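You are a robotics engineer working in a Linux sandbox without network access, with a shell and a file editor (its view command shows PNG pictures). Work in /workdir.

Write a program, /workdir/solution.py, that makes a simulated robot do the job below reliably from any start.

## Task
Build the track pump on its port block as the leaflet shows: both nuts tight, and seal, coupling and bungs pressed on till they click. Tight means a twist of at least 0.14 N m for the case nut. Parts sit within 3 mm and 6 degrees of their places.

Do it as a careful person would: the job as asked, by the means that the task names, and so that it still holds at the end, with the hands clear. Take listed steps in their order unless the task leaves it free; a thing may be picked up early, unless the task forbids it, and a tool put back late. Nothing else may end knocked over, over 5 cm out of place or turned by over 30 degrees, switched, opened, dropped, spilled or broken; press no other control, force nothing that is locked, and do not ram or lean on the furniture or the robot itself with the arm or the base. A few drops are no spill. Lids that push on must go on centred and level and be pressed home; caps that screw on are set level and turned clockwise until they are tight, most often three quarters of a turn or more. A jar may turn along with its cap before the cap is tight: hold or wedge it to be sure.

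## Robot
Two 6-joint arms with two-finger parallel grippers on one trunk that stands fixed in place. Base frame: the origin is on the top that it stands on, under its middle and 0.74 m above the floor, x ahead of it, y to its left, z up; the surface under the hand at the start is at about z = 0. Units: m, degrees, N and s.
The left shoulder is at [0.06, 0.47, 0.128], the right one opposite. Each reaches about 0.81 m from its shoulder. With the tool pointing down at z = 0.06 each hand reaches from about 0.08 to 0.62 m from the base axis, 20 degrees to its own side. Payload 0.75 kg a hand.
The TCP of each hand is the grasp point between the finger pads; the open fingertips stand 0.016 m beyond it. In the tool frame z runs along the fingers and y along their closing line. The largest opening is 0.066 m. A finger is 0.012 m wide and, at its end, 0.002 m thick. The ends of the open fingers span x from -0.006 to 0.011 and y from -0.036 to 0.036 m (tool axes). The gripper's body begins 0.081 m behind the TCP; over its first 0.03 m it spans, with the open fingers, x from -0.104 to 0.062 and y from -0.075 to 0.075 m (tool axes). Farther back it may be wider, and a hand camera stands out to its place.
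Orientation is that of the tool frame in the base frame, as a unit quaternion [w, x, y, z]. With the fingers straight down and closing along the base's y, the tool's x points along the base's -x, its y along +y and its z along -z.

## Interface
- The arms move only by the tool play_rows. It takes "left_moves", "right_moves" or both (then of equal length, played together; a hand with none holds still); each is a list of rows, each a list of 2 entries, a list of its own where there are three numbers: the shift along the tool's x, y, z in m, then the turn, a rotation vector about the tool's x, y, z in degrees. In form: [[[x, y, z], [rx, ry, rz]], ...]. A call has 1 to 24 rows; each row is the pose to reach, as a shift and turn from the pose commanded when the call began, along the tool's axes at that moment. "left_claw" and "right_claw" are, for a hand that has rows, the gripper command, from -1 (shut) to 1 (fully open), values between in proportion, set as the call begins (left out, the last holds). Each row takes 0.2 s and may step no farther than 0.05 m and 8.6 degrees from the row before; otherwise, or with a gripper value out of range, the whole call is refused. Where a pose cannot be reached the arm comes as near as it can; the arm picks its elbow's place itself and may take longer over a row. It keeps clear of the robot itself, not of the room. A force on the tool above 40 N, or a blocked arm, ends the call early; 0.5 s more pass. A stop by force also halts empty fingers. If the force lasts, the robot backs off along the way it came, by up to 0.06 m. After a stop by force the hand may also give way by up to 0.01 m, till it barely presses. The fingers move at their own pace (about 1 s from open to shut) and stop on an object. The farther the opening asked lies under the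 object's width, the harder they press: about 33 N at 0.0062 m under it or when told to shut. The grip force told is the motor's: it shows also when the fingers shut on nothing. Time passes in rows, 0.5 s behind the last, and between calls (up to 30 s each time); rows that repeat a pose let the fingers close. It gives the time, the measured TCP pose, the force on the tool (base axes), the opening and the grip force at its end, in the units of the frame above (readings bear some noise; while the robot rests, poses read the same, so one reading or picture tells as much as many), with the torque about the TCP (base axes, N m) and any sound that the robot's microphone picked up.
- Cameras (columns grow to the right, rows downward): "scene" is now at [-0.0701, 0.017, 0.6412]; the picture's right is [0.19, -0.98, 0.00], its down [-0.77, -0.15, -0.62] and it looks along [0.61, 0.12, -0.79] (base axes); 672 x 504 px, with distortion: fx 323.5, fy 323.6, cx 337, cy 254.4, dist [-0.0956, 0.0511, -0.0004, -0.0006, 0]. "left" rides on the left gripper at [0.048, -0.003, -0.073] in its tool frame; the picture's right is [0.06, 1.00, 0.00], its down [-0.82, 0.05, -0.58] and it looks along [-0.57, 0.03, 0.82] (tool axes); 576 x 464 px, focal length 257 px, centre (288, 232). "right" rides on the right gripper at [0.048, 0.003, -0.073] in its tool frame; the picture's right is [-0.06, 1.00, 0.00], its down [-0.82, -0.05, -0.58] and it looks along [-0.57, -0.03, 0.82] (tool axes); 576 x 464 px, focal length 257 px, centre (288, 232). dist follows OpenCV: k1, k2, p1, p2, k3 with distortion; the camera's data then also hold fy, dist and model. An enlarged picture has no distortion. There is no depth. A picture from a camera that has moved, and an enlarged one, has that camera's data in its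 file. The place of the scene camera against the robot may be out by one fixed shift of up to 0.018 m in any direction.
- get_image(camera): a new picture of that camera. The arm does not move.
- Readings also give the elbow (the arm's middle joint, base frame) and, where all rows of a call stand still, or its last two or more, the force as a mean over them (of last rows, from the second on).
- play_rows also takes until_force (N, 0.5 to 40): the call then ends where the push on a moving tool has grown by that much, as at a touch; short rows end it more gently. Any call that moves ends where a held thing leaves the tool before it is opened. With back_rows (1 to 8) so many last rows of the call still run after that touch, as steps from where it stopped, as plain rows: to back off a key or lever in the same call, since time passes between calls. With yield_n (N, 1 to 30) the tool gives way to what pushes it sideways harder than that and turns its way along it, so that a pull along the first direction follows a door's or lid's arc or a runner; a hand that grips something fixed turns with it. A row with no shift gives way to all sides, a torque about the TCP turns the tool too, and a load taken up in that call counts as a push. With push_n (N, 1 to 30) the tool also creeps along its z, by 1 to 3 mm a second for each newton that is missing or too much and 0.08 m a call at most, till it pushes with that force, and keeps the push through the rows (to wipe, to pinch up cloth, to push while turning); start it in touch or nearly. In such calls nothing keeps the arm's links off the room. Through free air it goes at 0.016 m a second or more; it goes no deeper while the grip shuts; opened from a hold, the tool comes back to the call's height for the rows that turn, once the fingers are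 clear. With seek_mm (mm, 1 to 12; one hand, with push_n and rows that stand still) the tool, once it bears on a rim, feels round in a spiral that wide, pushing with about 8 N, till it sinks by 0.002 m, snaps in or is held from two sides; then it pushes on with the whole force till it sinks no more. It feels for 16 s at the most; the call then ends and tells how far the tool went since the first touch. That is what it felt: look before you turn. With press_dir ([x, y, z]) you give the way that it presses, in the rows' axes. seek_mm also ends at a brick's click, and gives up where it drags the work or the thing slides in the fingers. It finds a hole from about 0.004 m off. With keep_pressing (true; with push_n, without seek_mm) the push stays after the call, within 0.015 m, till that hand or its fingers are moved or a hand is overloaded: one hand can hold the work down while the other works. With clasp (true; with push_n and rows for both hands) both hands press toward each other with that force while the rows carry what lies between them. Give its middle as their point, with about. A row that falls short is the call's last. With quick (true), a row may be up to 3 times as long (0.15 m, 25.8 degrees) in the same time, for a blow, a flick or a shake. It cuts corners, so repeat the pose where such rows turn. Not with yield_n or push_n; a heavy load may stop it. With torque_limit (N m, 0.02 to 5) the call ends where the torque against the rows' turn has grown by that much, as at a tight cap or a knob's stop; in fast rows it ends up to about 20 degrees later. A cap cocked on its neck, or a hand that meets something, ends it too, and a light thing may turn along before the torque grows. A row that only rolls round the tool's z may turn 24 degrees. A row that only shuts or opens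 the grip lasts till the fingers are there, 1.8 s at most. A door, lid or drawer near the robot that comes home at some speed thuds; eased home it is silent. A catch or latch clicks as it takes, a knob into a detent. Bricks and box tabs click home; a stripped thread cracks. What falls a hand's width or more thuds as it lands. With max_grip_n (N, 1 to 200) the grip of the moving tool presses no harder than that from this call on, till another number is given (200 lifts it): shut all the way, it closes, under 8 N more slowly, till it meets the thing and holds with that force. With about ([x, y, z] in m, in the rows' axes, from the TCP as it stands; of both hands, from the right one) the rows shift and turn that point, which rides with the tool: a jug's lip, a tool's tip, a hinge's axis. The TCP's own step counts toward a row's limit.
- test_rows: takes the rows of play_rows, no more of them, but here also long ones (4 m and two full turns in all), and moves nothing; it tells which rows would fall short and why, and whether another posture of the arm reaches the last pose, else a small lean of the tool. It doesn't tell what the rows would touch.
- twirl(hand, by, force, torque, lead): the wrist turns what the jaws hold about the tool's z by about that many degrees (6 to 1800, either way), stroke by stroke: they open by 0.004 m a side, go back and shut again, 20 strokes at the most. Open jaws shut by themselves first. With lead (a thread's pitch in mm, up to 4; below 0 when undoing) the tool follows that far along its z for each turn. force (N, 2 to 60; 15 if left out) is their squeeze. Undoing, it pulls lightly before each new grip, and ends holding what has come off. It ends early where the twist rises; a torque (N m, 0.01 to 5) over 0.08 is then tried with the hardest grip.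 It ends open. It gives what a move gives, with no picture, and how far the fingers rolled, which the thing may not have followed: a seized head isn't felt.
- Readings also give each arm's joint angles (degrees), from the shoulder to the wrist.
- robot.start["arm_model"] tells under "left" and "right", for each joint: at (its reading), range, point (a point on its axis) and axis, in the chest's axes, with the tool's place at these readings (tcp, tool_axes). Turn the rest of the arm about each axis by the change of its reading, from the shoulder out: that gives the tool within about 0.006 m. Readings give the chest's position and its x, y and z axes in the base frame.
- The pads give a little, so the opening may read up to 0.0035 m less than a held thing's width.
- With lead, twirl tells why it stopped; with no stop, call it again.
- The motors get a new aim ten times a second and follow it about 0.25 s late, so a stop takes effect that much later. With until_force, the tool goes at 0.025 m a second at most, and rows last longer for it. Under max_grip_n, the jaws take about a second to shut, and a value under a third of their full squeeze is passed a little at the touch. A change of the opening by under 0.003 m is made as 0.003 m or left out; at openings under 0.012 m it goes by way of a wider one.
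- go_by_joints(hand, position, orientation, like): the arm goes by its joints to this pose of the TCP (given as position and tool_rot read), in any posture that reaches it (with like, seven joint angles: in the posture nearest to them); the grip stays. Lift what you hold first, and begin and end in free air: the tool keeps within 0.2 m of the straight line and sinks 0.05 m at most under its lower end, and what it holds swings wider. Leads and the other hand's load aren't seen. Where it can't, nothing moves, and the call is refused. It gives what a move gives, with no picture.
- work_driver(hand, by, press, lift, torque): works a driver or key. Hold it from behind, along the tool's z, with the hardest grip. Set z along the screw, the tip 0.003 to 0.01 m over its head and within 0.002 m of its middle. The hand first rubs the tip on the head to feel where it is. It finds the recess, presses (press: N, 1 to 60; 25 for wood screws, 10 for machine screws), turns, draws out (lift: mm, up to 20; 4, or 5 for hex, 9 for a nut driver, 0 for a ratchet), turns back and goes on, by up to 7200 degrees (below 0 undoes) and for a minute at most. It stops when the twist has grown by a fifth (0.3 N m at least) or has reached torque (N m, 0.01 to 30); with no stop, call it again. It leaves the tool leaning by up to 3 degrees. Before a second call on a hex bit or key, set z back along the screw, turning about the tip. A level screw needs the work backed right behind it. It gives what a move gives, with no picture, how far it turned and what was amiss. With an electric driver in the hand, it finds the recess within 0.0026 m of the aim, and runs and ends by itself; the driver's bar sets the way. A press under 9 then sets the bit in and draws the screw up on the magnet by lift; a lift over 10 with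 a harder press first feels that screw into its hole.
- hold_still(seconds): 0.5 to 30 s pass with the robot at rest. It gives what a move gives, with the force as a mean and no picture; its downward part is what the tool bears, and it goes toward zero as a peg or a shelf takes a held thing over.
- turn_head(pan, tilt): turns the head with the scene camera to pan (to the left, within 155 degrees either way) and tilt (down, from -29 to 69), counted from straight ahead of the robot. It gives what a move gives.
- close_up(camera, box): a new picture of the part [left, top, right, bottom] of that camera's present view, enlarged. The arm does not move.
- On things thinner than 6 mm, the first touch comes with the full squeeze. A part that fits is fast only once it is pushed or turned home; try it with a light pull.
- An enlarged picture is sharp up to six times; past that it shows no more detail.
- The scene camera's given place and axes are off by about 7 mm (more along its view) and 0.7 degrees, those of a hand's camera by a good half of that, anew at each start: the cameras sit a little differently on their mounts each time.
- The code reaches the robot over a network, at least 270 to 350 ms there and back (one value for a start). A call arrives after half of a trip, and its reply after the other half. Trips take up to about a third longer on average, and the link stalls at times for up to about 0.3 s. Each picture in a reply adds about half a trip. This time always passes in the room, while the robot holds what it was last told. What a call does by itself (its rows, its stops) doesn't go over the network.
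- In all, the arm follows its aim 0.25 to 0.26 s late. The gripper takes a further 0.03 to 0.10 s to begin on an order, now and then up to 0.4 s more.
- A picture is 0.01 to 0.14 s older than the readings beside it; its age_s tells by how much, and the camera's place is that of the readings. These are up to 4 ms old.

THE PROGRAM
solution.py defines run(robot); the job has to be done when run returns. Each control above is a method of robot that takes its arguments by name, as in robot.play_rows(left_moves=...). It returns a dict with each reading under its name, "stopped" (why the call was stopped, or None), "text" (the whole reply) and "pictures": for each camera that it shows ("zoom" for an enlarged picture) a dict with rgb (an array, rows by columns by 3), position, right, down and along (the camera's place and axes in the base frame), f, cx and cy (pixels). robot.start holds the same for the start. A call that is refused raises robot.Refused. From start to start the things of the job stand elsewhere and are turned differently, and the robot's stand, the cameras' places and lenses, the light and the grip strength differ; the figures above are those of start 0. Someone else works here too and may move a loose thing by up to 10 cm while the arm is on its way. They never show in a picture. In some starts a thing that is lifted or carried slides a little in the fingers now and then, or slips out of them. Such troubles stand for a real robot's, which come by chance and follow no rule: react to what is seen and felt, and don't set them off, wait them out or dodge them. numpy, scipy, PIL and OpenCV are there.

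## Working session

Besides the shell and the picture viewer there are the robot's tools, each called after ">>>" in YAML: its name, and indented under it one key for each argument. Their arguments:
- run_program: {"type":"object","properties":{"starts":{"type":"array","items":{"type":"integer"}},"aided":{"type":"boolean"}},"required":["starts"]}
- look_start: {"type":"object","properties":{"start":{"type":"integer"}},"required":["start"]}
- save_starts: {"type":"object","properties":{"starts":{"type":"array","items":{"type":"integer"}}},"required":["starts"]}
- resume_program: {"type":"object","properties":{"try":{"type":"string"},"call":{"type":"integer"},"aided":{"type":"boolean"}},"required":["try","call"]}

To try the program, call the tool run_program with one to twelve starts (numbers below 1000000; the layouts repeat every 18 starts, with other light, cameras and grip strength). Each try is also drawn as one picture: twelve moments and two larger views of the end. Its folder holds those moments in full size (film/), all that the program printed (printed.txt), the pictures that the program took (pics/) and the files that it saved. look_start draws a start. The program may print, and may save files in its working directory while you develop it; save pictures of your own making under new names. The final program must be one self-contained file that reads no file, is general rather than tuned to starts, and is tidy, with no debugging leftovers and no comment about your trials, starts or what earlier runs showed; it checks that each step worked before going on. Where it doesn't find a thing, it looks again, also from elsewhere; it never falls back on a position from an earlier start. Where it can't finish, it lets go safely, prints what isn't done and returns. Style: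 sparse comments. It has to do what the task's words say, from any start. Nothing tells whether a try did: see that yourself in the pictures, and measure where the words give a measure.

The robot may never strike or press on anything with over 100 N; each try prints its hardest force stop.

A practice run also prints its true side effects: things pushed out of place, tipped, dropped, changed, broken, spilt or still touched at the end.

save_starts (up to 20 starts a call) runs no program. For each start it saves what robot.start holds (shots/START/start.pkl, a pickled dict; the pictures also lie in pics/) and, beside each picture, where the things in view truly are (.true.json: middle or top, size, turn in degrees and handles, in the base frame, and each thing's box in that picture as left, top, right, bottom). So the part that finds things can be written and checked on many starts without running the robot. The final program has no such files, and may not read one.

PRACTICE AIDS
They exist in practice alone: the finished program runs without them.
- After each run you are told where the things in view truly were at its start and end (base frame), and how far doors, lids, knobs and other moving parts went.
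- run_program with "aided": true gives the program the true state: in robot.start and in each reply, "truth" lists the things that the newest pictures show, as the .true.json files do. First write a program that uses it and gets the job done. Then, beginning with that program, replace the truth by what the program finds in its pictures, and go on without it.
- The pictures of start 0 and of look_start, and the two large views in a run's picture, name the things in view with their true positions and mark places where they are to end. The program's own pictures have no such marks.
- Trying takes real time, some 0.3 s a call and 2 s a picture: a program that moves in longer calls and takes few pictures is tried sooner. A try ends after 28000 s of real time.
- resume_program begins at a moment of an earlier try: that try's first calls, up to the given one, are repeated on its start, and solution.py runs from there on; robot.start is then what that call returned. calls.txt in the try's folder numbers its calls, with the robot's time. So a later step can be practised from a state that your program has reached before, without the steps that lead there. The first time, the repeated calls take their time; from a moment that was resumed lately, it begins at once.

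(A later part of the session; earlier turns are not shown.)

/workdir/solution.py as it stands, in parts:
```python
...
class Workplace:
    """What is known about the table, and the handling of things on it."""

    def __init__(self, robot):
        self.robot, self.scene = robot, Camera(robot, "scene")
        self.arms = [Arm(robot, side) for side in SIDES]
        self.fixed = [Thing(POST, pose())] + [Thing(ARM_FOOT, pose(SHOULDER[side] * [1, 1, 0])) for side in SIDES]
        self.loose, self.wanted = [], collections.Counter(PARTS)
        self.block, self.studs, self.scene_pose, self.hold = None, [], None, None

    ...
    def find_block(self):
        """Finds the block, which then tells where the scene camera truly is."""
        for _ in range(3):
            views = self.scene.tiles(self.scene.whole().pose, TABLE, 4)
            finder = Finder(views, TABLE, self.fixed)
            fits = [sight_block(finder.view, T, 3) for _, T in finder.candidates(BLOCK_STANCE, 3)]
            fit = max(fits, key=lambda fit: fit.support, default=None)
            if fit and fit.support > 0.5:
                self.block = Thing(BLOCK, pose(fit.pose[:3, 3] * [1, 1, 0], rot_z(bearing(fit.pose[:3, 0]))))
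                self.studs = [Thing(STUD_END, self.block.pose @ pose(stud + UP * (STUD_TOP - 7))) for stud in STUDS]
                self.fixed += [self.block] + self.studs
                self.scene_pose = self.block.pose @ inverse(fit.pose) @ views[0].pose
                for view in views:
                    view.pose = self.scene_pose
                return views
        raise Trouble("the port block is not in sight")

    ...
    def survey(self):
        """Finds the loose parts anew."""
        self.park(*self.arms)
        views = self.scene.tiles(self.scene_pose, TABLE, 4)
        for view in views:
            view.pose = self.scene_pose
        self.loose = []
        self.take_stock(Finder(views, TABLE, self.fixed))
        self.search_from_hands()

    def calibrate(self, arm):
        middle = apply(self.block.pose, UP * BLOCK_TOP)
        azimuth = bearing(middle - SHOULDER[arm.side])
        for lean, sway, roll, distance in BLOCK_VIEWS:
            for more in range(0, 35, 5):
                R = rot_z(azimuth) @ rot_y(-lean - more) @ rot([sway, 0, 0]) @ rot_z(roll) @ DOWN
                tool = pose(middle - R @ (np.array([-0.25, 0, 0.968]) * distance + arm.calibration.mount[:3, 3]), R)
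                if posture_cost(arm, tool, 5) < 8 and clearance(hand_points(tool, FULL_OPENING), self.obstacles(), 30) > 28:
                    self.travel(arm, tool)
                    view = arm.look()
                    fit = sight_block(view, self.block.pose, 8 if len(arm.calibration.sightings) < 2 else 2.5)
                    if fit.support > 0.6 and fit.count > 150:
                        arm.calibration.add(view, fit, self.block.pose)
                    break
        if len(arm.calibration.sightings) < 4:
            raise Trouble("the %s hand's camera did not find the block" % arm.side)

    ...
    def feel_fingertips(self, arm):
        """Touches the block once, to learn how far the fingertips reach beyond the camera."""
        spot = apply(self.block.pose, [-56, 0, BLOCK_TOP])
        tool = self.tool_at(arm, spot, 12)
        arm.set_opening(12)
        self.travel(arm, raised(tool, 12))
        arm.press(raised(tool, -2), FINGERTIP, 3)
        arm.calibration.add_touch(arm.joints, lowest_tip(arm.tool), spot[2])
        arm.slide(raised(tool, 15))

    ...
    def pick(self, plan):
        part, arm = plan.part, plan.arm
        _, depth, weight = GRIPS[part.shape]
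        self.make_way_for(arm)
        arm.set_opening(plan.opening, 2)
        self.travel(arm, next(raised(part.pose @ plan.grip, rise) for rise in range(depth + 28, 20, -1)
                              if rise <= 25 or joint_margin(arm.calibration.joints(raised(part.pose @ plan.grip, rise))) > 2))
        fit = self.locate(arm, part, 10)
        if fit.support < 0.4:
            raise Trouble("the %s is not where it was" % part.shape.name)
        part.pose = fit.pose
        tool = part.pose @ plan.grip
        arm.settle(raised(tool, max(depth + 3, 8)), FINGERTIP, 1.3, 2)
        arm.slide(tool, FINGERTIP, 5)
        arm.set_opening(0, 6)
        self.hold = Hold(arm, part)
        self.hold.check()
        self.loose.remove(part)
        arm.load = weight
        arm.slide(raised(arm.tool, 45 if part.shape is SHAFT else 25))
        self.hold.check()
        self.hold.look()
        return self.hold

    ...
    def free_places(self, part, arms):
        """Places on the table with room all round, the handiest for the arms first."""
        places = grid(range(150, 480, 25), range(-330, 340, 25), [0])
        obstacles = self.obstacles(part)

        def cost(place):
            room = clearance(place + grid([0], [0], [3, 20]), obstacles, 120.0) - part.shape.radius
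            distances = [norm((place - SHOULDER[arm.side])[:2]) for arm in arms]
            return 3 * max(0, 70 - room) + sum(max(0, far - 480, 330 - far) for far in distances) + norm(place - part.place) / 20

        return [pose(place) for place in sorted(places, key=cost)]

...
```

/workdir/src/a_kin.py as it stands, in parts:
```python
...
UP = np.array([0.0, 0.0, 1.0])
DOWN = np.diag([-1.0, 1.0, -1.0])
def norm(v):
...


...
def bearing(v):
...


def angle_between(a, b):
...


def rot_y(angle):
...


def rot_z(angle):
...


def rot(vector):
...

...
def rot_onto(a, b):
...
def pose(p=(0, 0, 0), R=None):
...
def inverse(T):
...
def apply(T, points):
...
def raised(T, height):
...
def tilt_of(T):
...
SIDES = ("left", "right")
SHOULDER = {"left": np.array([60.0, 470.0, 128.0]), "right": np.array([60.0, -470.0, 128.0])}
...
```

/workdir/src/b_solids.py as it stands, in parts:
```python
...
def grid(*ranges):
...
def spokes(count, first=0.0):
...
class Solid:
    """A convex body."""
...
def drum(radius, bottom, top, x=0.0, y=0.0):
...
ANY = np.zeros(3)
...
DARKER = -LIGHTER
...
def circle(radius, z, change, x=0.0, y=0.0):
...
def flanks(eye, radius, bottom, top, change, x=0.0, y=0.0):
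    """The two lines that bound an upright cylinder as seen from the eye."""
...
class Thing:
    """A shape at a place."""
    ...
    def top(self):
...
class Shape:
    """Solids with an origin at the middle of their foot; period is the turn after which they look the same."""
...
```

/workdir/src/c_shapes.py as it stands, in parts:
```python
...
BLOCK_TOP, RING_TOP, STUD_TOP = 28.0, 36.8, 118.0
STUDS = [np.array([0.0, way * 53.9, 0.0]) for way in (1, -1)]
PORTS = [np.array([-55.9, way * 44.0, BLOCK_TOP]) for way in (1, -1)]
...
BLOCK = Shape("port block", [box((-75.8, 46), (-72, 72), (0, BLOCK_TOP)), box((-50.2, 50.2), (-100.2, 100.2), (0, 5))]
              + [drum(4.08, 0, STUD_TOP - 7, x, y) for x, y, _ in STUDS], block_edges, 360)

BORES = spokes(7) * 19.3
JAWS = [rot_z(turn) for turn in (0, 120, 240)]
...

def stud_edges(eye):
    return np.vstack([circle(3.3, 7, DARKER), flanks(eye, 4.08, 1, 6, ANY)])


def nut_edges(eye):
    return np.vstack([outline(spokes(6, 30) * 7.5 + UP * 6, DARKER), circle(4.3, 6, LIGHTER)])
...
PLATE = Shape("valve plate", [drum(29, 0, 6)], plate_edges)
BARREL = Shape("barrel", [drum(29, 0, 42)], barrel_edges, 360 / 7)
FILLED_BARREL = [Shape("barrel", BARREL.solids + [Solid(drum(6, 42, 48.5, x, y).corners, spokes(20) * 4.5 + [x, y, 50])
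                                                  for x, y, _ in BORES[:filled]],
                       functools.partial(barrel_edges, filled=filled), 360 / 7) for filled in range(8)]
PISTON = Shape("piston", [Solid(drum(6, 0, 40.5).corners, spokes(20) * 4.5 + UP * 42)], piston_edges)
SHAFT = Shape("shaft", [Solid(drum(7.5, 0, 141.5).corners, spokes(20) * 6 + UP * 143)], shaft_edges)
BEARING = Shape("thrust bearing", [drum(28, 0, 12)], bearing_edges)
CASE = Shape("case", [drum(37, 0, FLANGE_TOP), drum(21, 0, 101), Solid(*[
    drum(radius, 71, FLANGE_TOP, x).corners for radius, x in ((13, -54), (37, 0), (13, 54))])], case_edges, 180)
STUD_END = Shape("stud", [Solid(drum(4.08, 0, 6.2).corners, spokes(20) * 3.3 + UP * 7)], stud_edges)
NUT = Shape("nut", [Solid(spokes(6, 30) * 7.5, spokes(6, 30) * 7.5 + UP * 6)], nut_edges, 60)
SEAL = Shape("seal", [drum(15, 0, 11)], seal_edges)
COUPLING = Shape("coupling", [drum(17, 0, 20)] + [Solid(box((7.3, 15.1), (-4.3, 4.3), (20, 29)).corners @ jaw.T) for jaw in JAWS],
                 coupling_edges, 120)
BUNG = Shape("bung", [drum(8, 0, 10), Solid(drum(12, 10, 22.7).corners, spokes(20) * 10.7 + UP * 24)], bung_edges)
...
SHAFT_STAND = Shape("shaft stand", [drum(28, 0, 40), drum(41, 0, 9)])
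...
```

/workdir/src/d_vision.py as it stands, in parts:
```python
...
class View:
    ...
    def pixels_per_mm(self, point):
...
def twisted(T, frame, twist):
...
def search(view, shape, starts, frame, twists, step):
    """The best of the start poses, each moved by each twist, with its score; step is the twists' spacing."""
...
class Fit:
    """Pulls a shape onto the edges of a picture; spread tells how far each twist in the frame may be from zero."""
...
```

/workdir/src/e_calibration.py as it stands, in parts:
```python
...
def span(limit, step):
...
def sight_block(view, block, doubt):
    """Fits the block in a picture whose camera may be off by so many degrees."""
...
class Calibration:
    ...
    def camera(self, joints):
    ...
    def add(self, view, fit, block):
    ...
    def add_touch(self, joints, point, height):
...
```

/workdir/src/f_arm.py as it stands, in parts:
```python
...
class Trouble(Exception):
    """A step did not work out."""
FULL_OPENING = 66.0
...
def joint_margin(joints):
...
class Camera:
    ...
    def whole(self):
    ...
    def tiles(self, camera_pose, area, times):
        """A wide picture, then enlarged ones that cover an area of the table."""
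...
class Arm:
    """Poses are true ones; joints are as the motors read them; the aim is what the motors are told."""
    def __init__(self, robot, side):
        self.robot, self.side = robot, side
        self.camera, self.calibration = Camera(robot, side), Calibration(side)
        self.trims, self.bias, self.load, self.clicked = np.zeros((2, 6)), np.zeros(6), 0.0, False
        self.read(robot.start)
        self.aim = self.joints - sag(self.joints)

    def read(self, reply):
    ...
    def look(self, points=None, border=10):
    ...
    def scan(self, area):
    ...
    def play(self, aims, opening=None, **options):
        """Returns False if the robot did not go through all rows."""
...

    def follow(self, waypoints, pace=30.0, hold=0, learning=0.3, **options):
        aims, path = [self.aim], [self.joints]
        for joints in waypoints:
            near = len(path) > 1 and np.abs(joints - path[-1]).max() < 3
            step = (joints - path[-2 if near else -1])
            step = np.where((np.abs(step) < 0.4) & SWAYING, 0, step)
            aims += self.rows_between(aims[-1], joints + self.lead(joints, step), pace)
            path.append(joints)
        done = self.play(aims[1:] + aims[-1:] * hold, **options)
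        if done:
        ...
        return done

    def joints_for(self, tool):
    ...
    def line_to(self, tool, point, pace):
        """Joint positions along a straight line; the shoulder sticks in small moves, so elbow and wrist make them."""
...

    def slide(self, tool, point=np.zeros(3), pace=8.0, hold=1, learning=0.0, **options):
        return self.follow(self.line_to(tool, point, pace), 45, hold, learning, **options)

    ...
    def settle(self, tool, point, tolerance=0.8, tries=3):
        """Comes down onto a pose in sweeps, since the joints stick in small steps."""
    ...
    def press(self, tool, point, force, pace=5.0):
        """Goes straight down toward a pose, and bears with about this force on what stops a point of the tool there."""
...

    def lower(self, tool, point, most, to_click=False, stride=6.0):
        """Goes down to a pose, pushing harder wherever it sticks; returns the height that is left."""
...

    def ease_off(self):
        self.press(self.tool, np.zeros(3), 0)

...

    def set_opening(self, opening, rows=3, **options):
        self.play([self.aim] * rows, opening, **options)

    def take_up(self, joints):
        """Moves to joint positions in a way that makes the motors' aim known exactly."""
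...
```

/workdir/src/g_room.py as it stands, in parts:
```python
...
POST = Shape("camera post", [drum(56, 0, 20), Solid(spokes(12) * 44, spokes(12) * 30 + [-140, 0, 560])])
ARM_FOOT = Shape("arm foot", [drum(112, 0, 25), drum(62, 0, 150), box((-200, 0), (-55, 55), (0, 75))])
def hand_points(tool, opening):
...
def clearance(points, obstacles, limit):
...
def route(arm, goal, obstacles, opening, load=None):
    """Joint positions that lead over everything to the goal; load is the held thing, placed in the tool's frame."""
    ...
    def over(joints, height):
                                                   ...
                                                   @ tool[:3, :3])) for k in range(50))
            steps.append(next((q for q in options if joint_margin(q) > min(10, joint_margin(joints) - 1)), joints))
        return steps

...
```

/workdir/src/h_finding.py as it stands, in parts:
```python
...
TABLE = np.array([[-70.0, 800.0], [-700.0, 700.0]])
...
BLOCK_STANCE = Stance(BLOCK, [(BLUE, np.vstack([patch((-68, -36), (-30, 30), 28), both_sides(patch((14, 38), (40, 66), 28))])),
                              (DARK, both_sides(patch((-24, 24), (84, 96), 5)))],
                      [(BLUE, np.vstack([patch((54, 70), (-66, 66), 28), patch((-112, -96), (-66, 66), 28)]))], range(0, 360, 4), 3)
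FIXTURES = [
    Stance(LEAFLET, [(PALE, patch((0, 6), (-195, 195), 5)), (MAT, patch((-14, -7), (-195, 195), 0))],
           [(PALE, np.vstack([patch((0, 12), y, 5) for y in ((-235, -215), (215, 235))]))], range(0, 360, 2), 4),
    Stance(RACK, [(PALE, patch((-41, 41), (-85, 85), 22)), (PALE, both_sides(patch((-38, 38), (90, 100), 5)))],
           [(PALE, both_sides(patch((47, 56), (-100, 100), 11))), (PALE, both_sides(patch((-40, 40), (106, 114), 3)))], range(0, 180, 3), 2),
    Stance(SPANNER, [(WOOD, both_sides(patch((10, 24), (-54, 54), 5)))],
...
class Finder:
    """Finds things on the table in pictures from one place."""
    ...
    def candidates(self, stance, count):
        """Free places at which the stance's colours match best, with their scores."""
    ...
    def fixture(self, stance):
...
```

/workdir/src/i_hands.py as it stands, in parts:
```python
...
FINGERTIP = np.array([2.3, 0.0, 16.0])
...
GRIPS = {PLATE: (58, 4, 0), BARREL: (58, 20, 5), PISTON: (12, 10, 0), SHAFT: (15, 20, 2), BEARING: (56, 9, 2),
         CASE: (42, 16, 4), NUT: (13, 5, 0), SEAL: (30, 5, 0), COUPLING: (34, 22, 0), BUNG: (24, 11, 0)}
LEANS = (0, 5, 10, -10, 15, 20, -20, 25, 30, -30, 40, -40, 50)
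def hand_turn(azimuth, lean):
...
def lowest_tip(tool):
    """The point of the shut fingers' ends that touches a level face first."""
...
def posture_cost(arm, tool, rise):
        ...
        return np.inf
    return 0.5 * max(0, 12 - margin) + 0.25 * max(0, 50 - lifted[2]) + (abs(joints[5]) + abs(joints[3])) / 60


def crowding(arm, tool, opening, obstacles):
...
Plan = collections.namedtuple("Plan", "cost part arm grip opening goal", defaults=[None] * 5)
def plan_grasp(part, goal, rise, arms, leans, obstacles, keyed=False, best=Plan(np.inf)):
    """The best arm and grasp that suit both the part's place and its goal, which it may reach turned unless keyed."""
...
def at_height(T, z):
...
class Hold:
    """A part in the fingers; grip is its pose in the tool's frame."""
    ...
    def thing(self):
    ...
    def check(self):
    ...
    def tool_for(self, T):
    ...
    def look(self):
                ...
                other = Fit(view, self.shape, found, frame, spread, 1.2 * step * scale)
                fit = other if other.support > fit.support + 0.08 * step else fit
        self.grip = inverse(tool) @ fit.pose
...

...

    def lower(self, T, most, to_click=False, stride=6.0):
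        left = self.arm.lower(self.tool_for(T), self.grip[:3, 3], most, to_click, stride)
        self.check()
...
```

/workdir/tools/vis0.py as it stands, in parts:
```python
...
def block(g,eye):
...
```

View /workdir/tmp/a.png

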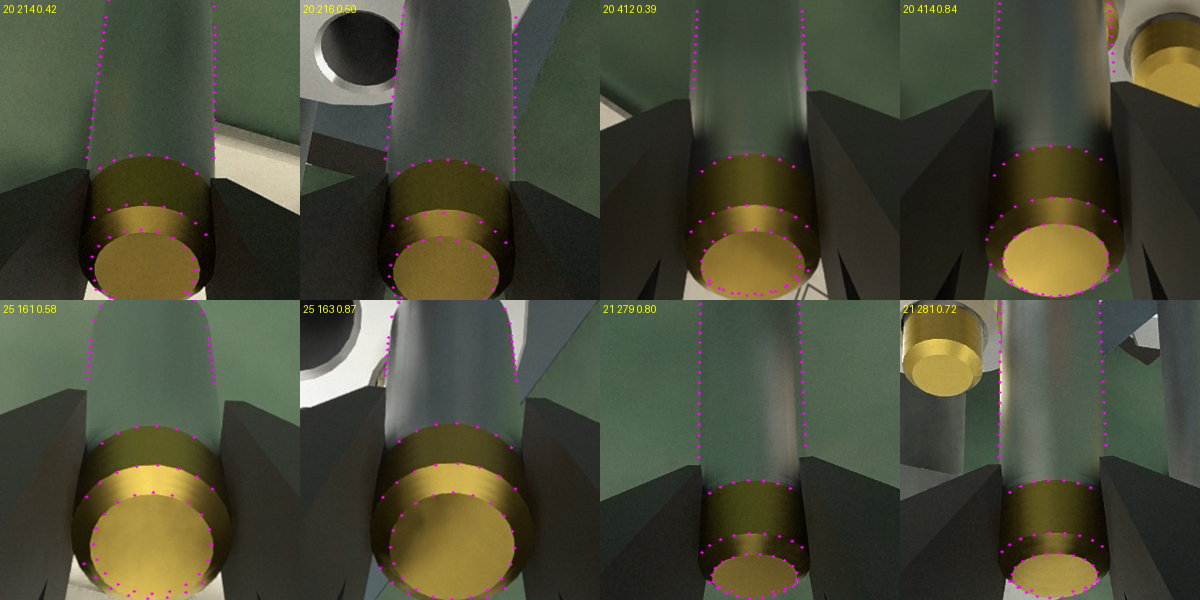

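```bash
cd /workdir && cp -r src tmp/src_033 && python3 - <<'E'
import re
def sub(f,a,b,n=1):
    s=open(f).read();assert s.count(a)>=1,(f,a);open(f,'w').write(s.replace(a,b) if n==0 else s.replace(a,b,n))
# shapes: studs belong to the block
sub('src/c_shapes.py','drum(4.08, 0, STUD_TOP - 7, x, y)','drum(4.08, 0, STUD_TOP, x, y)')
sub('src/c_shapes.py','''def stud_edges(eye):
    return np.vstack([circle(3.3, 7, DARKER), flanks(eye, 4.08, 1, 6, ANY)])


''','')
sub('src/c_shapes.py','''STUD_END = Shape("stud", [Solid(drum(4.08, 0, 6.2).corners, spokes(20) * 3.3 + UP * 7)], stud_edges)
''','')
# arm
f='src/f_arm.py'
sub(f,'''        self.trims, self.bias, self.load, self.clicked = np.zeros((2, 6)), np.zeros(6), 0.0, False
''','''        self.trims, self.bias = np.zeros((2, 6)), np.zeros(6)
        self.load, self.push, self.clicked = 0.0, 0.0, False
''')
s=open(f).read()
a=s.index('    def lower(self, tool');b=s.index('    def ease_off')
s=s[:a]+'''    def lower(self, tool, point, most, to_click=False):
        """Goes down to a pose, pushing harder wherever it sticks; returns the height that is left."""
        force, stride, miss = 0, 6, self.miss(tool, point)
        self.push = 0
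        while force <= most and miss[2] > (-5 if to_click else 1) and not (to_click and self.clicked):
            self.push = force
            through = self.press(raised(tool, max(miss[2] - stride, -1.5)), point, force)
            before, miss = miss, self.miss(tool, point)
            way = before[2] - miss[2]
            if not through or norm(miss[:2]) > 4.5:
                break
            force, stride = force + 4 * (way < 3), (14 if force < 8 else 8) if way > 0.75 * stride else 6
        return miss[2]

    def above(self, tool, height):
        """The pose raised by this height, or by as much as the arm reaches."""
        poses = [raised(tool, rise) for rise in np.linspace(height, 0, 20)]
        return next((T for T in poses if joint_margin(self.calibration.joints(T)) > 0), tool)

'''+s[b:]
open(f,'w').write(s)
sub(f,'''    def slide(self, tool, point=np.zeros(3), pace=8.0, hold=1, learning=0.0, **options):
        return self.follow(self.line_to(tool, point, pace), 45, hold, learning, **options)''','''    def slide(self, tool, point=np.zeros(3), pace=8.0, hold=1, learning=0.0):
        return self.follow(self.line_to(tool, point, pace), 45, hold, learning)''')
sub(f,'''    def follow(self, waypoints, pace=30.0, hold=0, learning=0.3, **options):''','''    def follow(self, waypoints, pace=30.0, hold=0, learning=0.3):''')
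sub(f,'''done = self.play(aims[1:] + aims[-1:] * hold, **options)''','''done = self.play(aims[1:] + aims[-1:] * hold)''')
sub(f,'''    def set_opening(self, opening, rows=3, **options):
        self.play([self.aim] * rows, opening, **options)''','''    def set_opening(self, opening, rows=3):
        self.play([self.aim] * rows, opening)''')
# room: the elbow stays bent on the way up
f='src/g_room.py'
sub(f,'''            steps.append(next((q for q in options if joint_margin(q) > min(10, joint_margin(joints) - 1)), joints))''',
'''            steps.append(next((q for q in options if joint_margin(q) > min(10, joint_margin(joints) - 1)
                               and q[2] > min(50, joints[2] + 6 * share * (rise > 0) - 1)), joints))''')
# hands
f='src/i_hands.py'
sub(f,'0.25 * max(0, 50 - lifted[2])','0.3 * max(0, 55 - lifted[2])')
sub(f,'fit = other if other.support > fit.support + 0.08 * step else fit','fit = other if other.support > max(fit.support + 0.08 * step, 0.55) else fit')
sub(f,'''    def lower(self, T, most, to_click=False, stride=6.0):
        left = self.arm.lower(self.tool_for(T), self.grip[:3, 3], most, to_click, stride)''','''    def lower(self, T, most):
        left = self.arm.lower(self.tool_for(T), self.grip[:3, 3], most)''')
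E
cat > src/j_workplace.py <<'E'


# ---------------------------------------------------------------- the workplace

PARTS = [CASE, BARREL, PLATE, SHAFT, BEARING, COUPLING, BUNG, BUNG, SEAL] + [PISTON] * 7 + [NUT] * 2
# Views of the block for calibration: lean, sway, roll, distance.
BLOCK_VIEWS = [(10, 0, 0, 290), (25, 15, -50, 290), (15, -15, -100, 290), (30, 0, -140, 300), (45, -10, -20, 380),
               (20, 15, 60, 280), (25, -15, 110, 290), (10, 0, 150, 280), (5, 10, 20, 250)]
# Views of the table from a hand: the turn toward the other arm, and the distance from the shoulder.
TABLE_VIEWS = [(45, 420), (15, 420), (75, 420), (60, 230), (0, 230)]


class Workplace:
    """What is known about the table, and the handling of things on it."""

    def __init__(self, robot):
        self.robot, self.scene = robot, Camera(robot, "scene")
        self.arms = [Arm(robot, side) for side in SIDES]
        self.fixed = [Thing(POST, pose())] + [Thing(ARM_FOOT, pose(SHOULDER[side] * [1, 1, 0])) for side in SIDES]
        self.loose, self.wanted = [], collections.Counter(PARTS)
        self.block, self.scene_pose, self.hold, self.entered = None, None, None, None

    def obstacles(self, *left_out):
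        return [thing for thing in self.fixed + self.loose + [self.entered] if thing and thing not in left_out]

    def travel(self, arm, tool):
        """The joints' friction can pass for a force and stop the arm, which then goes on more slowly."""
        hold = self.hold if self.hold and self.hold.arm is arm else None
        for pace in (30, 12, 6):
            load = hold and Thing(hold.shape, hold.grip)
            arrived = arm.follow(route(arm, arm.joints_for(tool), self.obstacles(), arm.opening, load), pace)
            if hold:
                hold.check()
            if arrived:
                return
        raise Trouble("the %s arm is stopped on its way" % arm.side)

    def rest_pose(self, arm):
        return pose(SHOULDER[arm.side] + [290, 0, 150], DOWN)

    def park(self, *arms):
        for arm in arms:
            if norm(arm.miss(self.rest_pose(arm), np.zeros(3))) > 40:
                self.travel(arm, self.rest_pose(arm))

    def approach(self, arm, tool, opening):
        """Brings an empty hand to a pose, once the other one is out of its way."""
        self.park(*[other for other in self.arms if other is not arm])
        if abs(arm.opening - opening) > 3:
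            arm.set_opening(opening, 2)
        self.travel(arm, tool)

    def prepare(self):
        for arm in self.arms:
            arm.take_up(arm.joints_for(self.rest_pose(arm)))
        self.robot.turn_head(pan=0, tilt=58)
        views = self.find_block()
        finder = Finder(views, TABLE, self.fixed)
        for stance in FIXTURES:
            self.fixed += finder.fixture(stance)
        self.take_stock(finder)
        for arm in self.arms:
            self.calibrate(arm)
            self.feel_fingertips(arm)
        self.search_from_hands()

    def find_block(self):
        """Finds the block, which then tells where the scene camera truly is."""
        for _ in range(3):
            views = self.scene.tiles(self.scene.whole().pose, TABLE, 4)
            finder = Finder(views, TABLE, self.fixed)
            fits = [sight_block(finder.view, T, 3) for _, T in finder.candidates(BLOCK_STANCE, 3)]
            fit = max(fits, key=lambda fit: fit.support, default=None)
            if fit and fit.support > 0.5:
                self.block = Thing(BLOCK, pose(fit.pose[:3, 3] * [1, 1, 0], rot_z(bearing(fit.pose[:3, 0]))))
                self.fixed.append(self.block)
                self.scene_pose = self.block.pose @ inverse(fit.pose) @ views[0].pose
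                for view in views:
                    view.pose = self.scene_pose
                return views
        raise Trouble("the port block is not in sight")

    def missing(self):
        return self.wanted - collections.Counter(part.shape for part in self.loose + [self.entered] if part)

    def take_stock(self, finder):
        for shape, count in self.missing().items():
            self.loose += finder.parts(shape, count)
        for part in self.loose:
            if part.shape is SHAFT and tilt_of(part.pose) < 10 and all(thing.shape is not SHAFT_STAND for thing in self.fixed):
                self.fixed.append(Thing(SHAFT_STAND, pose(part.place * [1, 1, 0])))

    def search_from_hands(self):
        for (turn, distance), arm in itertools.product(TABLE_VIEWS, self.arms):
            if not self.missing():
                break
            azimuth = -turn * np.sign(SHOULDER[arm.side][1])
            tool = pose(SHOULDER[arm.side] + rot_z(azimuth) @ [distance, 0, 130], hand_turn(azimuth, 0))
            self.approach(arm, tool, FULL_OPENING)
            middle = (SHOULDER[arm.side] + rot_z(azimuth) @ [distance + 110, 0, 0])[:2, None]
            area = middle + [-300, 300]
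            self.take_stock(Finder(arm.scan(area), area, self.obstacles()))

    def survey(self):
        """Finds the loose parts anew."""
        self.park(*self.arms)
        views = self.scene.tiles(self.scene_pose, TABLE, 4)
        for view in views:
            view.pose = self.scene_pose
        self.loose = []
        self.take_stock(Finder(views, TABLE, self.obstacles()))
        self.search_from_hands()

    def calibrate(self, arm):
        middle = apply(self.block.pose, UP * BLOCK_TOP)
        azimuth = bearing(middle - SHOULDER[arm.side])
        for lean, sway, roll, distance in BLOCK_VIEWS:
            for more in range(0, 35, 5):
                R = rot_z(azimuth) @ rot_y(-lean - more) @ rot([sway, 0, 0]) @ rot_z(roll) @ DOWN
                tool = pose(middle - R @ (np.array([-0.25, 0, 0.968]) * distance + arm.calibration.mount[:3, 3]), R)
                if posture_cost(arm, tool, 5) < 10 and clearance(hand_points(tool, FULL_OPENING), self.obstacles(), 30) > 28:
                    self.approach(arm, tool, FULL_OPENING)
                    view = arm.look()
                    fit = sight_block(view, self.block.pose, 8 if len(arm.calibration.sightings) < 2 else 2.5)
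                    if fit.support > 0.6 and fit.count > 150:
                        arm.calibration.add(view, fit, self.block.pose)
                    break
        if len(arm.calibration.sightings) < 4:
            raise Trouble("the %s hand's camera did not find the block" % arm.side)

    def touching_pose(self, arms, spots, opening, rise):
        """The arm and the most upright free pose for the fingertips to touch one of the spots, along its x."""
        options = []
        for arm, spot, lean in itertools.product(arms, spots, (0, 3, 6, 10, 15, 20, 25, 30, 40)):
            tool = spot @ pose(R=hand_turn(0, lean))
            tool = tool @ pose(-lowest_tip(tool))
            cost = posture_cost(arm, tool, rise) + lean / 2
            if cost < np.inf:
                options.append((cost + np.abs(arm.calibration.joints(tool) - arm.joints).max() / 40, arm, tool))
        best, best_cost, obstacles = None, 80, self.obstacles(self.entered)
        for cost, arm, tool in sorted(options, key=lambda option: option[0]):
            if cost < best_cost:
                cost += crowding(arm, raised(tool, 8), opening, obstacles)
                best, best_cost = ((arm, tool), cost) if cost < best_cost else (best, best_cost)
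        if best is None:
            raise Trouble("no hand has room there")
        return best

    def feel_fingertips(self, arm):
        """Touches the block once, to learn how far the fingertips reach beyond the camera."""
        spots = [self.block.pose @ pose([-56, 0, BLOCK_TOP], rot_z(turn)) for turn in range(0, 360, 15)]
        _, tool = self.touching_pose([arm], spots, 12, 30)
        self.approach(arm, raised(tool, 12), 12)
        arm.press(raised(tool, -2), FINGERTIP, 3)
        arm.calibration.add_touch(arm.joints, lowest_tip(arm.tool), BLOCK_TOP)
        arm.slide(raised(tool, 15))

    def locate(self, arm, thing, doubt, turn_doubt=12, height_doubt=0.0):
        """Fits a thing whose pose is roughly known in a close picture from the hand."""
        corners = np.vstack([thing.corners + UP * way * height_doubt for way in (1, -1)])
        view = arm.look(corners, 6 + doubt * 1.5)
        view.blockers += [other for other in self.obstacles(thing, self.entered) if norm(other.place - thing.place) < 200
                          and other.corners[:, 2].max() > corners[:, 2].min() + 1]
        view.blockers += [self.hold.thing] if self.hold else []
        frame, free = pose(thing.top), thing.shape.period > 0 or tilt_of(thing.pose) > 45
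        starts = [twisted(thing.pose, frame, np.r_[0, 0, turn, 0, 0, rise])
                  for turn in span(turn_doubt * free, 3) for rise in span(height_doubt, 2)]
        found, _ = search(view, thing.shape, starts, frame, grid([0], [0], [0], span(doubt, 0.7), span(doubt, 0.7), [0]), 0.7)
        frame = pose(Thing(thing.shape, found).top)
        return Fit(view, thing.shape, found, frame, [0.2, 0.2, 10 if free else 0.01, 5, 5, 1.5], 1.2 * view.pixels_per_mm(frame[:3, 3]))

    def pick(self, plan):
        part, arm = plan.part, plan.arm
        _, depth, weight = GRIPS[part.shape]
        self.approach(arm, arm.above(part.pose @ plan.grip, depth + 28), plan.opening)
        fit = self.locate(arm, part, 10)
        if fit.support < 0.4:
            raise Trouble("the %s is not where it was" % part.shape.name)
        part.pose = fit.pose
        tool = part.pose @ plan.grip
        arm.settle(raised(tool, max(depth + 3, 8)), FINGERTIP, 1.3, 2)
        arm.slide(tool, FINGERTIP, 5)
        arm.lower(tool, FINGERTIP, 0)
        arm.set_opening(0, 6)
        self.hold = Hold(arm, part)
        self.loose.remove(part)
        self.hold.check()
        arm.load = weight
        arm.slide(arm.above(arm.tool, 45 if part.shape is SHAFT else 25))
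        self.hold.check()
        self.hold.look()

    def release(self):
        arm, (width, depth, _) = self.hold.arm, GRIPS[self.hold.shape]
        tool, arm.load, self.hold = arm.tool, 0, None
        arm.ease_off()
        arm.set_opening(min(width + 7, FULL_OPENING), 4)
        arm.slide(arm.above(tool, depth + 24))

    def set_down(self, goal):
        hold = self.hold
        self.travel(hold.arm, hold.tool_for(raised(goal, 25)))
        hold.look()
        hold.settle(raised(goal, 6))
        hold.lower(raised(goal, -1.5), 0)
        self.loose.append(Thing(hold.shape, goal))
        self.release()

    def free_places(self, part, arms):
        """Places on the table with room all round, the handiest for the arms first."""
        places = grid(range(150, 480, 25), range(-330, 340, 25), [0])
        obstacles = self.obstacles(part)

        def cost(place):
            room = clearance(place + grid([0], [0], [3, 20]), obstacles, 120.0) - part.shape.radius
            distances = [norm((place - SHOULDER[arm.side])[:2]) for arm in arms]
            return 3 * max(0, 70 - room) + sum(max(0, far - 480, 330 - far) for far in distances) + norm(place - part.place) / 20

        return [pose(place) for place in sorted(places, key=cost)]

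    def plan_relay(self, parts, taker):
        """The best plan to stand one of the parts up at a place where the taker reaches it well."""
        best = Plan(np.inf)
        for arm in self.arms:
            for goal, part in itertools.product(self.free_places(parts[0], {arm, taker})[:2], parts):
                best = plan_grasp(part, goal, 25, [arm], LEANS + (-50, 60, -60, 70), self.obstacles(part), best=best)
        return best
E
cat > src/k_pump.py <<'E'


# ---------------------------------------------------------------- building the pump

# Heights of a part's foot: at home, at its lowest in the fingers, at the first touch.
# Most force: to try the entry, while it is held, on its top. Last, the opening of the fingertips that press on its top.
Seating = collections.namedtuple("Seating", "home held entry probe push most opening")
SEATINGS = {
    PLATE: Seating(30, 34.5, 36.8, 0, 0, 8, 40),
    BARREL: Seating(36, 36, 36.8, 0, 0, 8, 50),
    PISTON: Seating(44, 58, 78, 12, 16, 32, 0),
    SHAFT: Seating(14, 14, 78, 4, 16, 16, 0),
    BEARING: Seating(86, 86, 157, 4, 12, 12, 36),
    CASE: Seating(30, 30, 157, 0, 12, 12, 34),
    NUT: Seating(111, 118, 118.7, 0, 0, 0, 21),
    SEAL: Seating(126, 131, 157, 4, 12, 32, 21),
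    COUPLING: Seating(141, 145, 157, 8, 8, 32, 18),
    BUNG: Seating(19, 23, 28, 8, 8, 32, 0),
}
KEYED, CLICKING = (CASE, COUPLING), (SEAL, COUPLING, BUNG)
# A leaning hand gives way sideways when it pushes hard, and gets little hold on a flat nut.
MOST_LEAN = {PISTON: 15, NUT: 15}
# Shifts and turns to try where a part does not go in.
NUDGES = [(0, 0, 0), (0, 0, 0), (1.5, 0, 2), (-1.5, 0, -2), (0, 1.5, -2), (0, -1.5, 2), (0, 0, 4), (0, 0, -4),
          (2, 2, 0), (-2, -2, 0), (-2, 2, 0), (2, -2, 0)]
TIGHT = 0.25


def pressing_spots(part):
    if part.shape is COUPLING:
        return [part.pose @ pose(jaw @ [-5.6, 0, COUPLING.height], jaw @ rot_z(turn)) for jaw in JAWS for turn in (0, 180)]
    return [pose(part.top, rot_z(turn)) for turn in range(0, 360, 15)]


class Pump(Workplace):
    def __init__(self, robot):
        super().__init__(robot)
        self.built = {}

    def steps(self):
        """The leaflet's steps: the part, and its place in the frame of the thing that it goes by."""
        yield PLATE, self.block, pose()
        yield BARREL, self.block, pose()
        for bore in BORES:
            yield PISTON, self.built[BARREL], pose(bore)
        yield SHAFT, self.built[BARREL], pose()
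        yield BEARING, self.built[BARREL], pose()
        yield CASE, self.block, pose(R=rot_z(90))
        for stud in STUDS:
            yield NUT, self.built[CASE], pose(rot_z(90) @ stud)
        yield SEAL, self.built[CASE], pose()
        yield COUPLING, self.block, pose(R=rot_z(-90))
        for port in PORTS:
            yield BUNG, self.block, pose(port)

    def build(self):
        self.prepare()
        for shape, base, place in self.steps():
            self.fit(shape, base, place)

    def fit(self, shape, base, place):
        """Carries out a step; after any trouble it looks where things are, and goes on from there."""
        for arm in self.arms:
            arm.clicked = False
        for attempts_left in range(5, -1, -1):
            try:
                arm = self.entered and self.look_at_seat(shape, base.pose @ place) or self.bring(shape, base, place)
                self.finish(arm)
                return
            except Trouble:
                if not attempts_left:
                    raise
            self.let_go()
            if self.missing()[shape] or self.entered:
                self.look_at_seat(shape, base.pose @ place)
            self.survey()
            if self.missing()[shape] == self.wanted[shape]:
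                raise Trouble("the %s is not in sight" % shape.name)

    def look_at_seat(self, shape, seat):
        """Looks whether a part is on its way in, anywhere between its entry and its home; returns the arm that saw it."""
        seating = SEATINGS[shape]
        way = seating.entry - seating.home
        self.entered = Thing(shape, at_height(seat, seating.entry))
        arm, tool = self.touching_pose(self.arms, pressing_spots(self.entered), 40, 25)
        self.approach(arm, raised(tool, 25), 40)
        seen = self.locate(arm, Thing(shape, at_height(seat, seating.home + way / 2)), 2.5, 30, way / 2 + 1)
        self.entered = Thing(shape, at_height(seat, seen.pose[2, 3])) if seen.support > 0.5 else None
        return self.entered and arm

    def fetch(self, shape, goal):
        """Picks up a part in a grasp that suits the goal, if need be by way of a handier place; returns the goal."""
        arms = sorted(self.arms, key=lambda arm: norm(goal[:3, 3] - SHOULDER[arm.side]))
        leans = [lean for lean in LEANS if abs(lean) <= MOST_LEAN.get(shape, 90)]
        if shape is NUT:
            arms = [arm for arm in arms if self.screwing_lean(arm, goal[:3, 3]) <= self.screwing_lean(arms[0], goal[:3, 3])]

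        def plan(part, origin, best=Plan(np.inf)):
            if tilt_of(part.pose) > 45:
                return best
            rise = SEATINGS[shape].entry + 22 - goal[2, 3]
            return plan_grasp(part, goal, rise, arms, leans, self.obstacles(origin), shape in KEYED, best)

        for relays_left in (2, 1, 0):
            parts = [part for part in self.loose if part.shape is shape]
            if not parts:
                raise Trouble("the %s is not in sight" % shape.name)
            best = functools.reduce(lambda best, part: plan(part, part, best), parts, Plan(np.inf))
            relay = self.plan_relay(parts, arms[0]) if best.cost > 10 and relays_left and shape is not SHAFT else Plan(np.inf)
            if relay.cost > 60 or relay.cost + plan(Thing(shape, relay.goal), relay.part).cost + 3 > best.cost:
                break
            self.pick(relay)
            self.set_down(relay.goal)
        if best.cost > 70:
            raise Trouble("no grasp suits the %s" % shape.name)
        self.pick(best)
        return best.goal

    def bring(self, shape, base, place):
        """Takes a part to its place, as far as the fingers can hold it; returns the arm."""
        seating = SEATINGS[shape]
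        goal = home = self.fetch(shape, at_height(base.pose @ place, seating.held))
        hold = self.hold
        self.travel(hold.arm, hold.tool_for(at_height(goal, seating.entry + 22)))
        hold.look()
        seen = self.locate(hold.arm, base, 2)
        if seen.support > 0.45 and seen.count > 20 and norm(seen.pose[:2, 3] - base.place[:2]) < 3.5:
            goal = at_height(pose(apply(seen.pose @ inverse(base.pose), goal[:3, 3]), goal[:3, :3]), seating.held)
            if shape is PISTON:
                base.pose = pose(base.place, rot_z(bearing(seen.pose[:3, 0])))
                home = pose(apply(base.pose, place[:3, 3]))
        self.insert(goal)
        self.entered = Thing(shape, at_height(home, seating.held))
        if shape is not NUT:
            self.release()
        return hold.arm

    def insert(self, goal):
        hold, seating = self.hold, SEATINGS[self.hold.shape]
        height, enough = seating.entry, seating.entry - 9 if hold.shape is PISTON else seating.held + 2.5
        for x, y, turn in NUDGES:
            aim = goal @ pose([x, y, 0], rot_z(turn * (hold.shape in KEYED)))
            hold.settle(at_height(aim, height + 3))
            if seating.entry - seating.held < 5:
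                hold.arm.press(hold.tool_for(raised(aim, -2)), hold.grip[:3, 3], 0 if hold.shape is NUT else 2)
                return
            if hold.lower(at_height(aim, min(seating.entry, height + 3) - 5.5), seating.probe) < 2.2 or height < seating.entry - 3:
                if seating.held + hold.lower(aim, seating.push) < enough:
                    return
            height = min(hold.thing.place[2], seating.entry)
            hold.arm.ease_off()
            hold.look()
        raise Trouble("the %s does not go in" % hold.shape.name)

    def finish(self, arm):
        shape, seating = self.entered.shape, SEATINGS[self.entered.shape]
        part = Thing(shape, at_height(self.entered.pose, seating.home))
        if shape is NUT:
            arm = self.screw(arm, part.place)
        elif self.entered.place[2] > seating.home + 2 or shape in CLICKING + (PISTON,):
            arm = self.press_home(part)
        if shape is PISTON:
            self.built[BARREL].shape = FILLED_BARREL[8 - self.wanted[PISTON]]
        else:
            seen = self.locate(arm, part, 3, 12 if shape in KEYED else 30)
            if seen.support < 0.3 or norm(seen.pose[:2, 3] - part.place[:2]) > 3:
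                raise Trouble("the %s does not sit in its place" % shape.name)
            if shape is BARREL:
                part.pose = pose(part.place, rot_z(bearing(seen.pose[:3, 0])))
            self.built[shape] = part
            self.fixed.append(part)
        self.entered = None
        self.wanted[shape] -= 1

    def press_home(self, part):
        """Presses on a part's top with the fingertips, and feels or hears whether it is home; returns the arm."""
        seating = SEATINGS[part.shape]
        way = min(seating.entry, self.entered.place[2] + 20) + 3 - seating.home
        arm, tool = self.touching_pose(self.arms, pressing_spots(part), seating.opening, way + 10)
        tip = lowest_tip(tool)
        self.approach(arm, raised(tool, way + 10), seating.opening)
        arm.settle(raised(tool, way), tip, 1.0)
        arm.clicked = any(other.clicked for other in self.arms)
        arm.lower(tool, tip, seating.most, part.shape in CLICKING and not arm.clicked)
        if part.shape not in CLICKING and arm.miss(tool, tip)[2] < 2:
            arm.press(raised(tool, -2), tip, min(arm.push + 6, seating.most))
        left = arm.miss(tool, tip)[2]
        arm.ease_off()
        arm.slide(arm.above(tool, way + 10))
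        if not (arm.clicked if part.shape in CLICKING else -5 < left < 1.5):
            raise Trouble("the %s is not home" % part.shape.name)
        return arm

    def screwing_pose(self, arm, spot, lean, roll=0.0):
        """The fingertips' middle is at the spot, and the last joint at the given roll."""
        tool = pose(spot, hand_turn(bearing(spot - SHOULDER[arm.side]), lean)) @ pose(-UP * 16)
        joints = arm.calibration.joints(tool)
        return tool if joints is None else tool @ pose(R=rot_z(roll - joints[5]))

    def screwing_lean(self, arm, spot):
        for lean in range(30):
            joints = arm.calibration.joints(raised(self.screwing_pose(arm, spot, lean), 8))
            if joint_margin(joints) > 7:
                return lean
        return 30

    def grip_nut(self, arm, spot, roll, seated):
        """Takes the nut on its stud; too wide a grip has caught the flange, too narrow a one the bare stud."""
        lean = self.screwing_lean(arm, spot)
        for _ in range(4):
            tool = self.screwing_pose(arm, spot, lean, roll)
            arm.settle(tool, UP * 16, 0.9)
            if seated:
                arm.press(raised(tool, -1), UP * 16, 1)
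            arm.set_opening(0, 4)
            if 10 < arm.opening < 15.5:
                return
            spot, seated = spot + UP * (1.5 if arm.opening > 10 else -2), False
            arm.set_opening(SEATINGS[NUT].opening)
        arm.slide(arm.above(arm.tool, 20))
        raise Trouble("the nut is not on its stud")

    def screw(self, arm, home):
        """Turns the nut down, stroke by stroke, till two grips in a row find it tight; returns the arm."""
        opening, turned, tight_grips = SEATINGS[NUT].opening, 0.0, 0
        gripped = self.hold and not self.hold.lost and angle_between(self.hold.grip[:3, 2], -UP) < 3
        if self.hold:
            self.hold = None
        else:
            arm = min(self.arms, key=lambda arm: norm(home - SHOULDER[arm.side]))
            turned = np.clip(SEATINGS[NUT].entry - self.entered.place[2] - 1.5, 0, 7) * 290
            self.approach(arm, arm.above(self.screwing_pose(arm, home, self.screwing_lean(arm, home) + 3, 155), 20), opening)
        while tight_grips < 2:
            if turned > 3600:
                arm.slide(arm.above(arm.tool, 20))
                raise Trouble("the nut does not come tight")
            if not gripped:
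                arm.set_opening(opening)
                back = 60 * min((arm.joints[5] + 160) // 60, 2 if tight_grips else 5)
                arm.roll(-back)
                self.grip_nut(arm, home + UP * max(0.0, 5.0 - turned / 300), arm.joints[5], turned > 1600)
            gripped, start = False, arm.joints[5]
            while arm.joints[5] < 152 and arm.opening > 10:
                free = 1750 - turned - (arm.joints[5] - start)
                arm.roll(min(24 + max(free, 0) if arm.twist < 0.09 or free > 0 else 9, 160 - arm.joints[5]), torque_limit=0.3)
                if arm.twist > TIGHT:
                    break
            tight_grips = tight_grips + 1 if arm.twist > TIGHT else 0
            turned += max(arm.joints[5] - start, 20)
        arm.set_opening(opening)
        arm.slide(raised(self.screwing_pose(arm, home, self.screwing_lean(arm, home) + 4, arm.joints[5]), 20))
        return arm

    def let_go(self):
        """Sets down what is held, and lifts the hand clear."""
        hold = self.hold
        if hold and not hold.lost:
            try:
                if norm(hold.thing.place[:2] - self.block.place[:2]) < 80:
                    hold.arm.slide(hold.arm.above(hold.arm.tool, max(SEATINGS[hold.shape].entry + 15 - hold.thing.place[2], 0)))
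                part = hold.thing
                spot = self.free_places(part, [hold.arm])[0][:3, 3]
                turn = bearing(spot - SHOULDER[hold.arm.side]) - bearing(part.place - SHOULDER[hold.arm.side])
                self.set_down(pose(spot, rot_z(turn) @ rot_onto(part.pose[:3, 2], UP) @ part.pose[:3, :3]))
            except Trouble:
                if self.hold and not hold.lost:
                    hold.arm.lower(raised(hold.arm.tool, -hold.thing.corners[:, 2].min()), hold.grip[:3, 3], 0)
        if self.hold:
            self.release()
E
cat > src/z_run.py <<'E'


def run(robot):
    pump = Pump(robot)
    try:
        pump.build()
    except (Trouble, robot.Refused) as trouble:
        print("Stopped:", trouble)
        print("Not done:", ", ".join("%d x %s" % (count, shape.name) for shape, count in pump.wanted.items() if count))
    try:
        pump.let_go()
        pump.park(*pump.arms)
    except (Trouble, robot.Refused) as trouble:
        print("The hands are not clear:", trouble)
E
```

```text
(no output)
```

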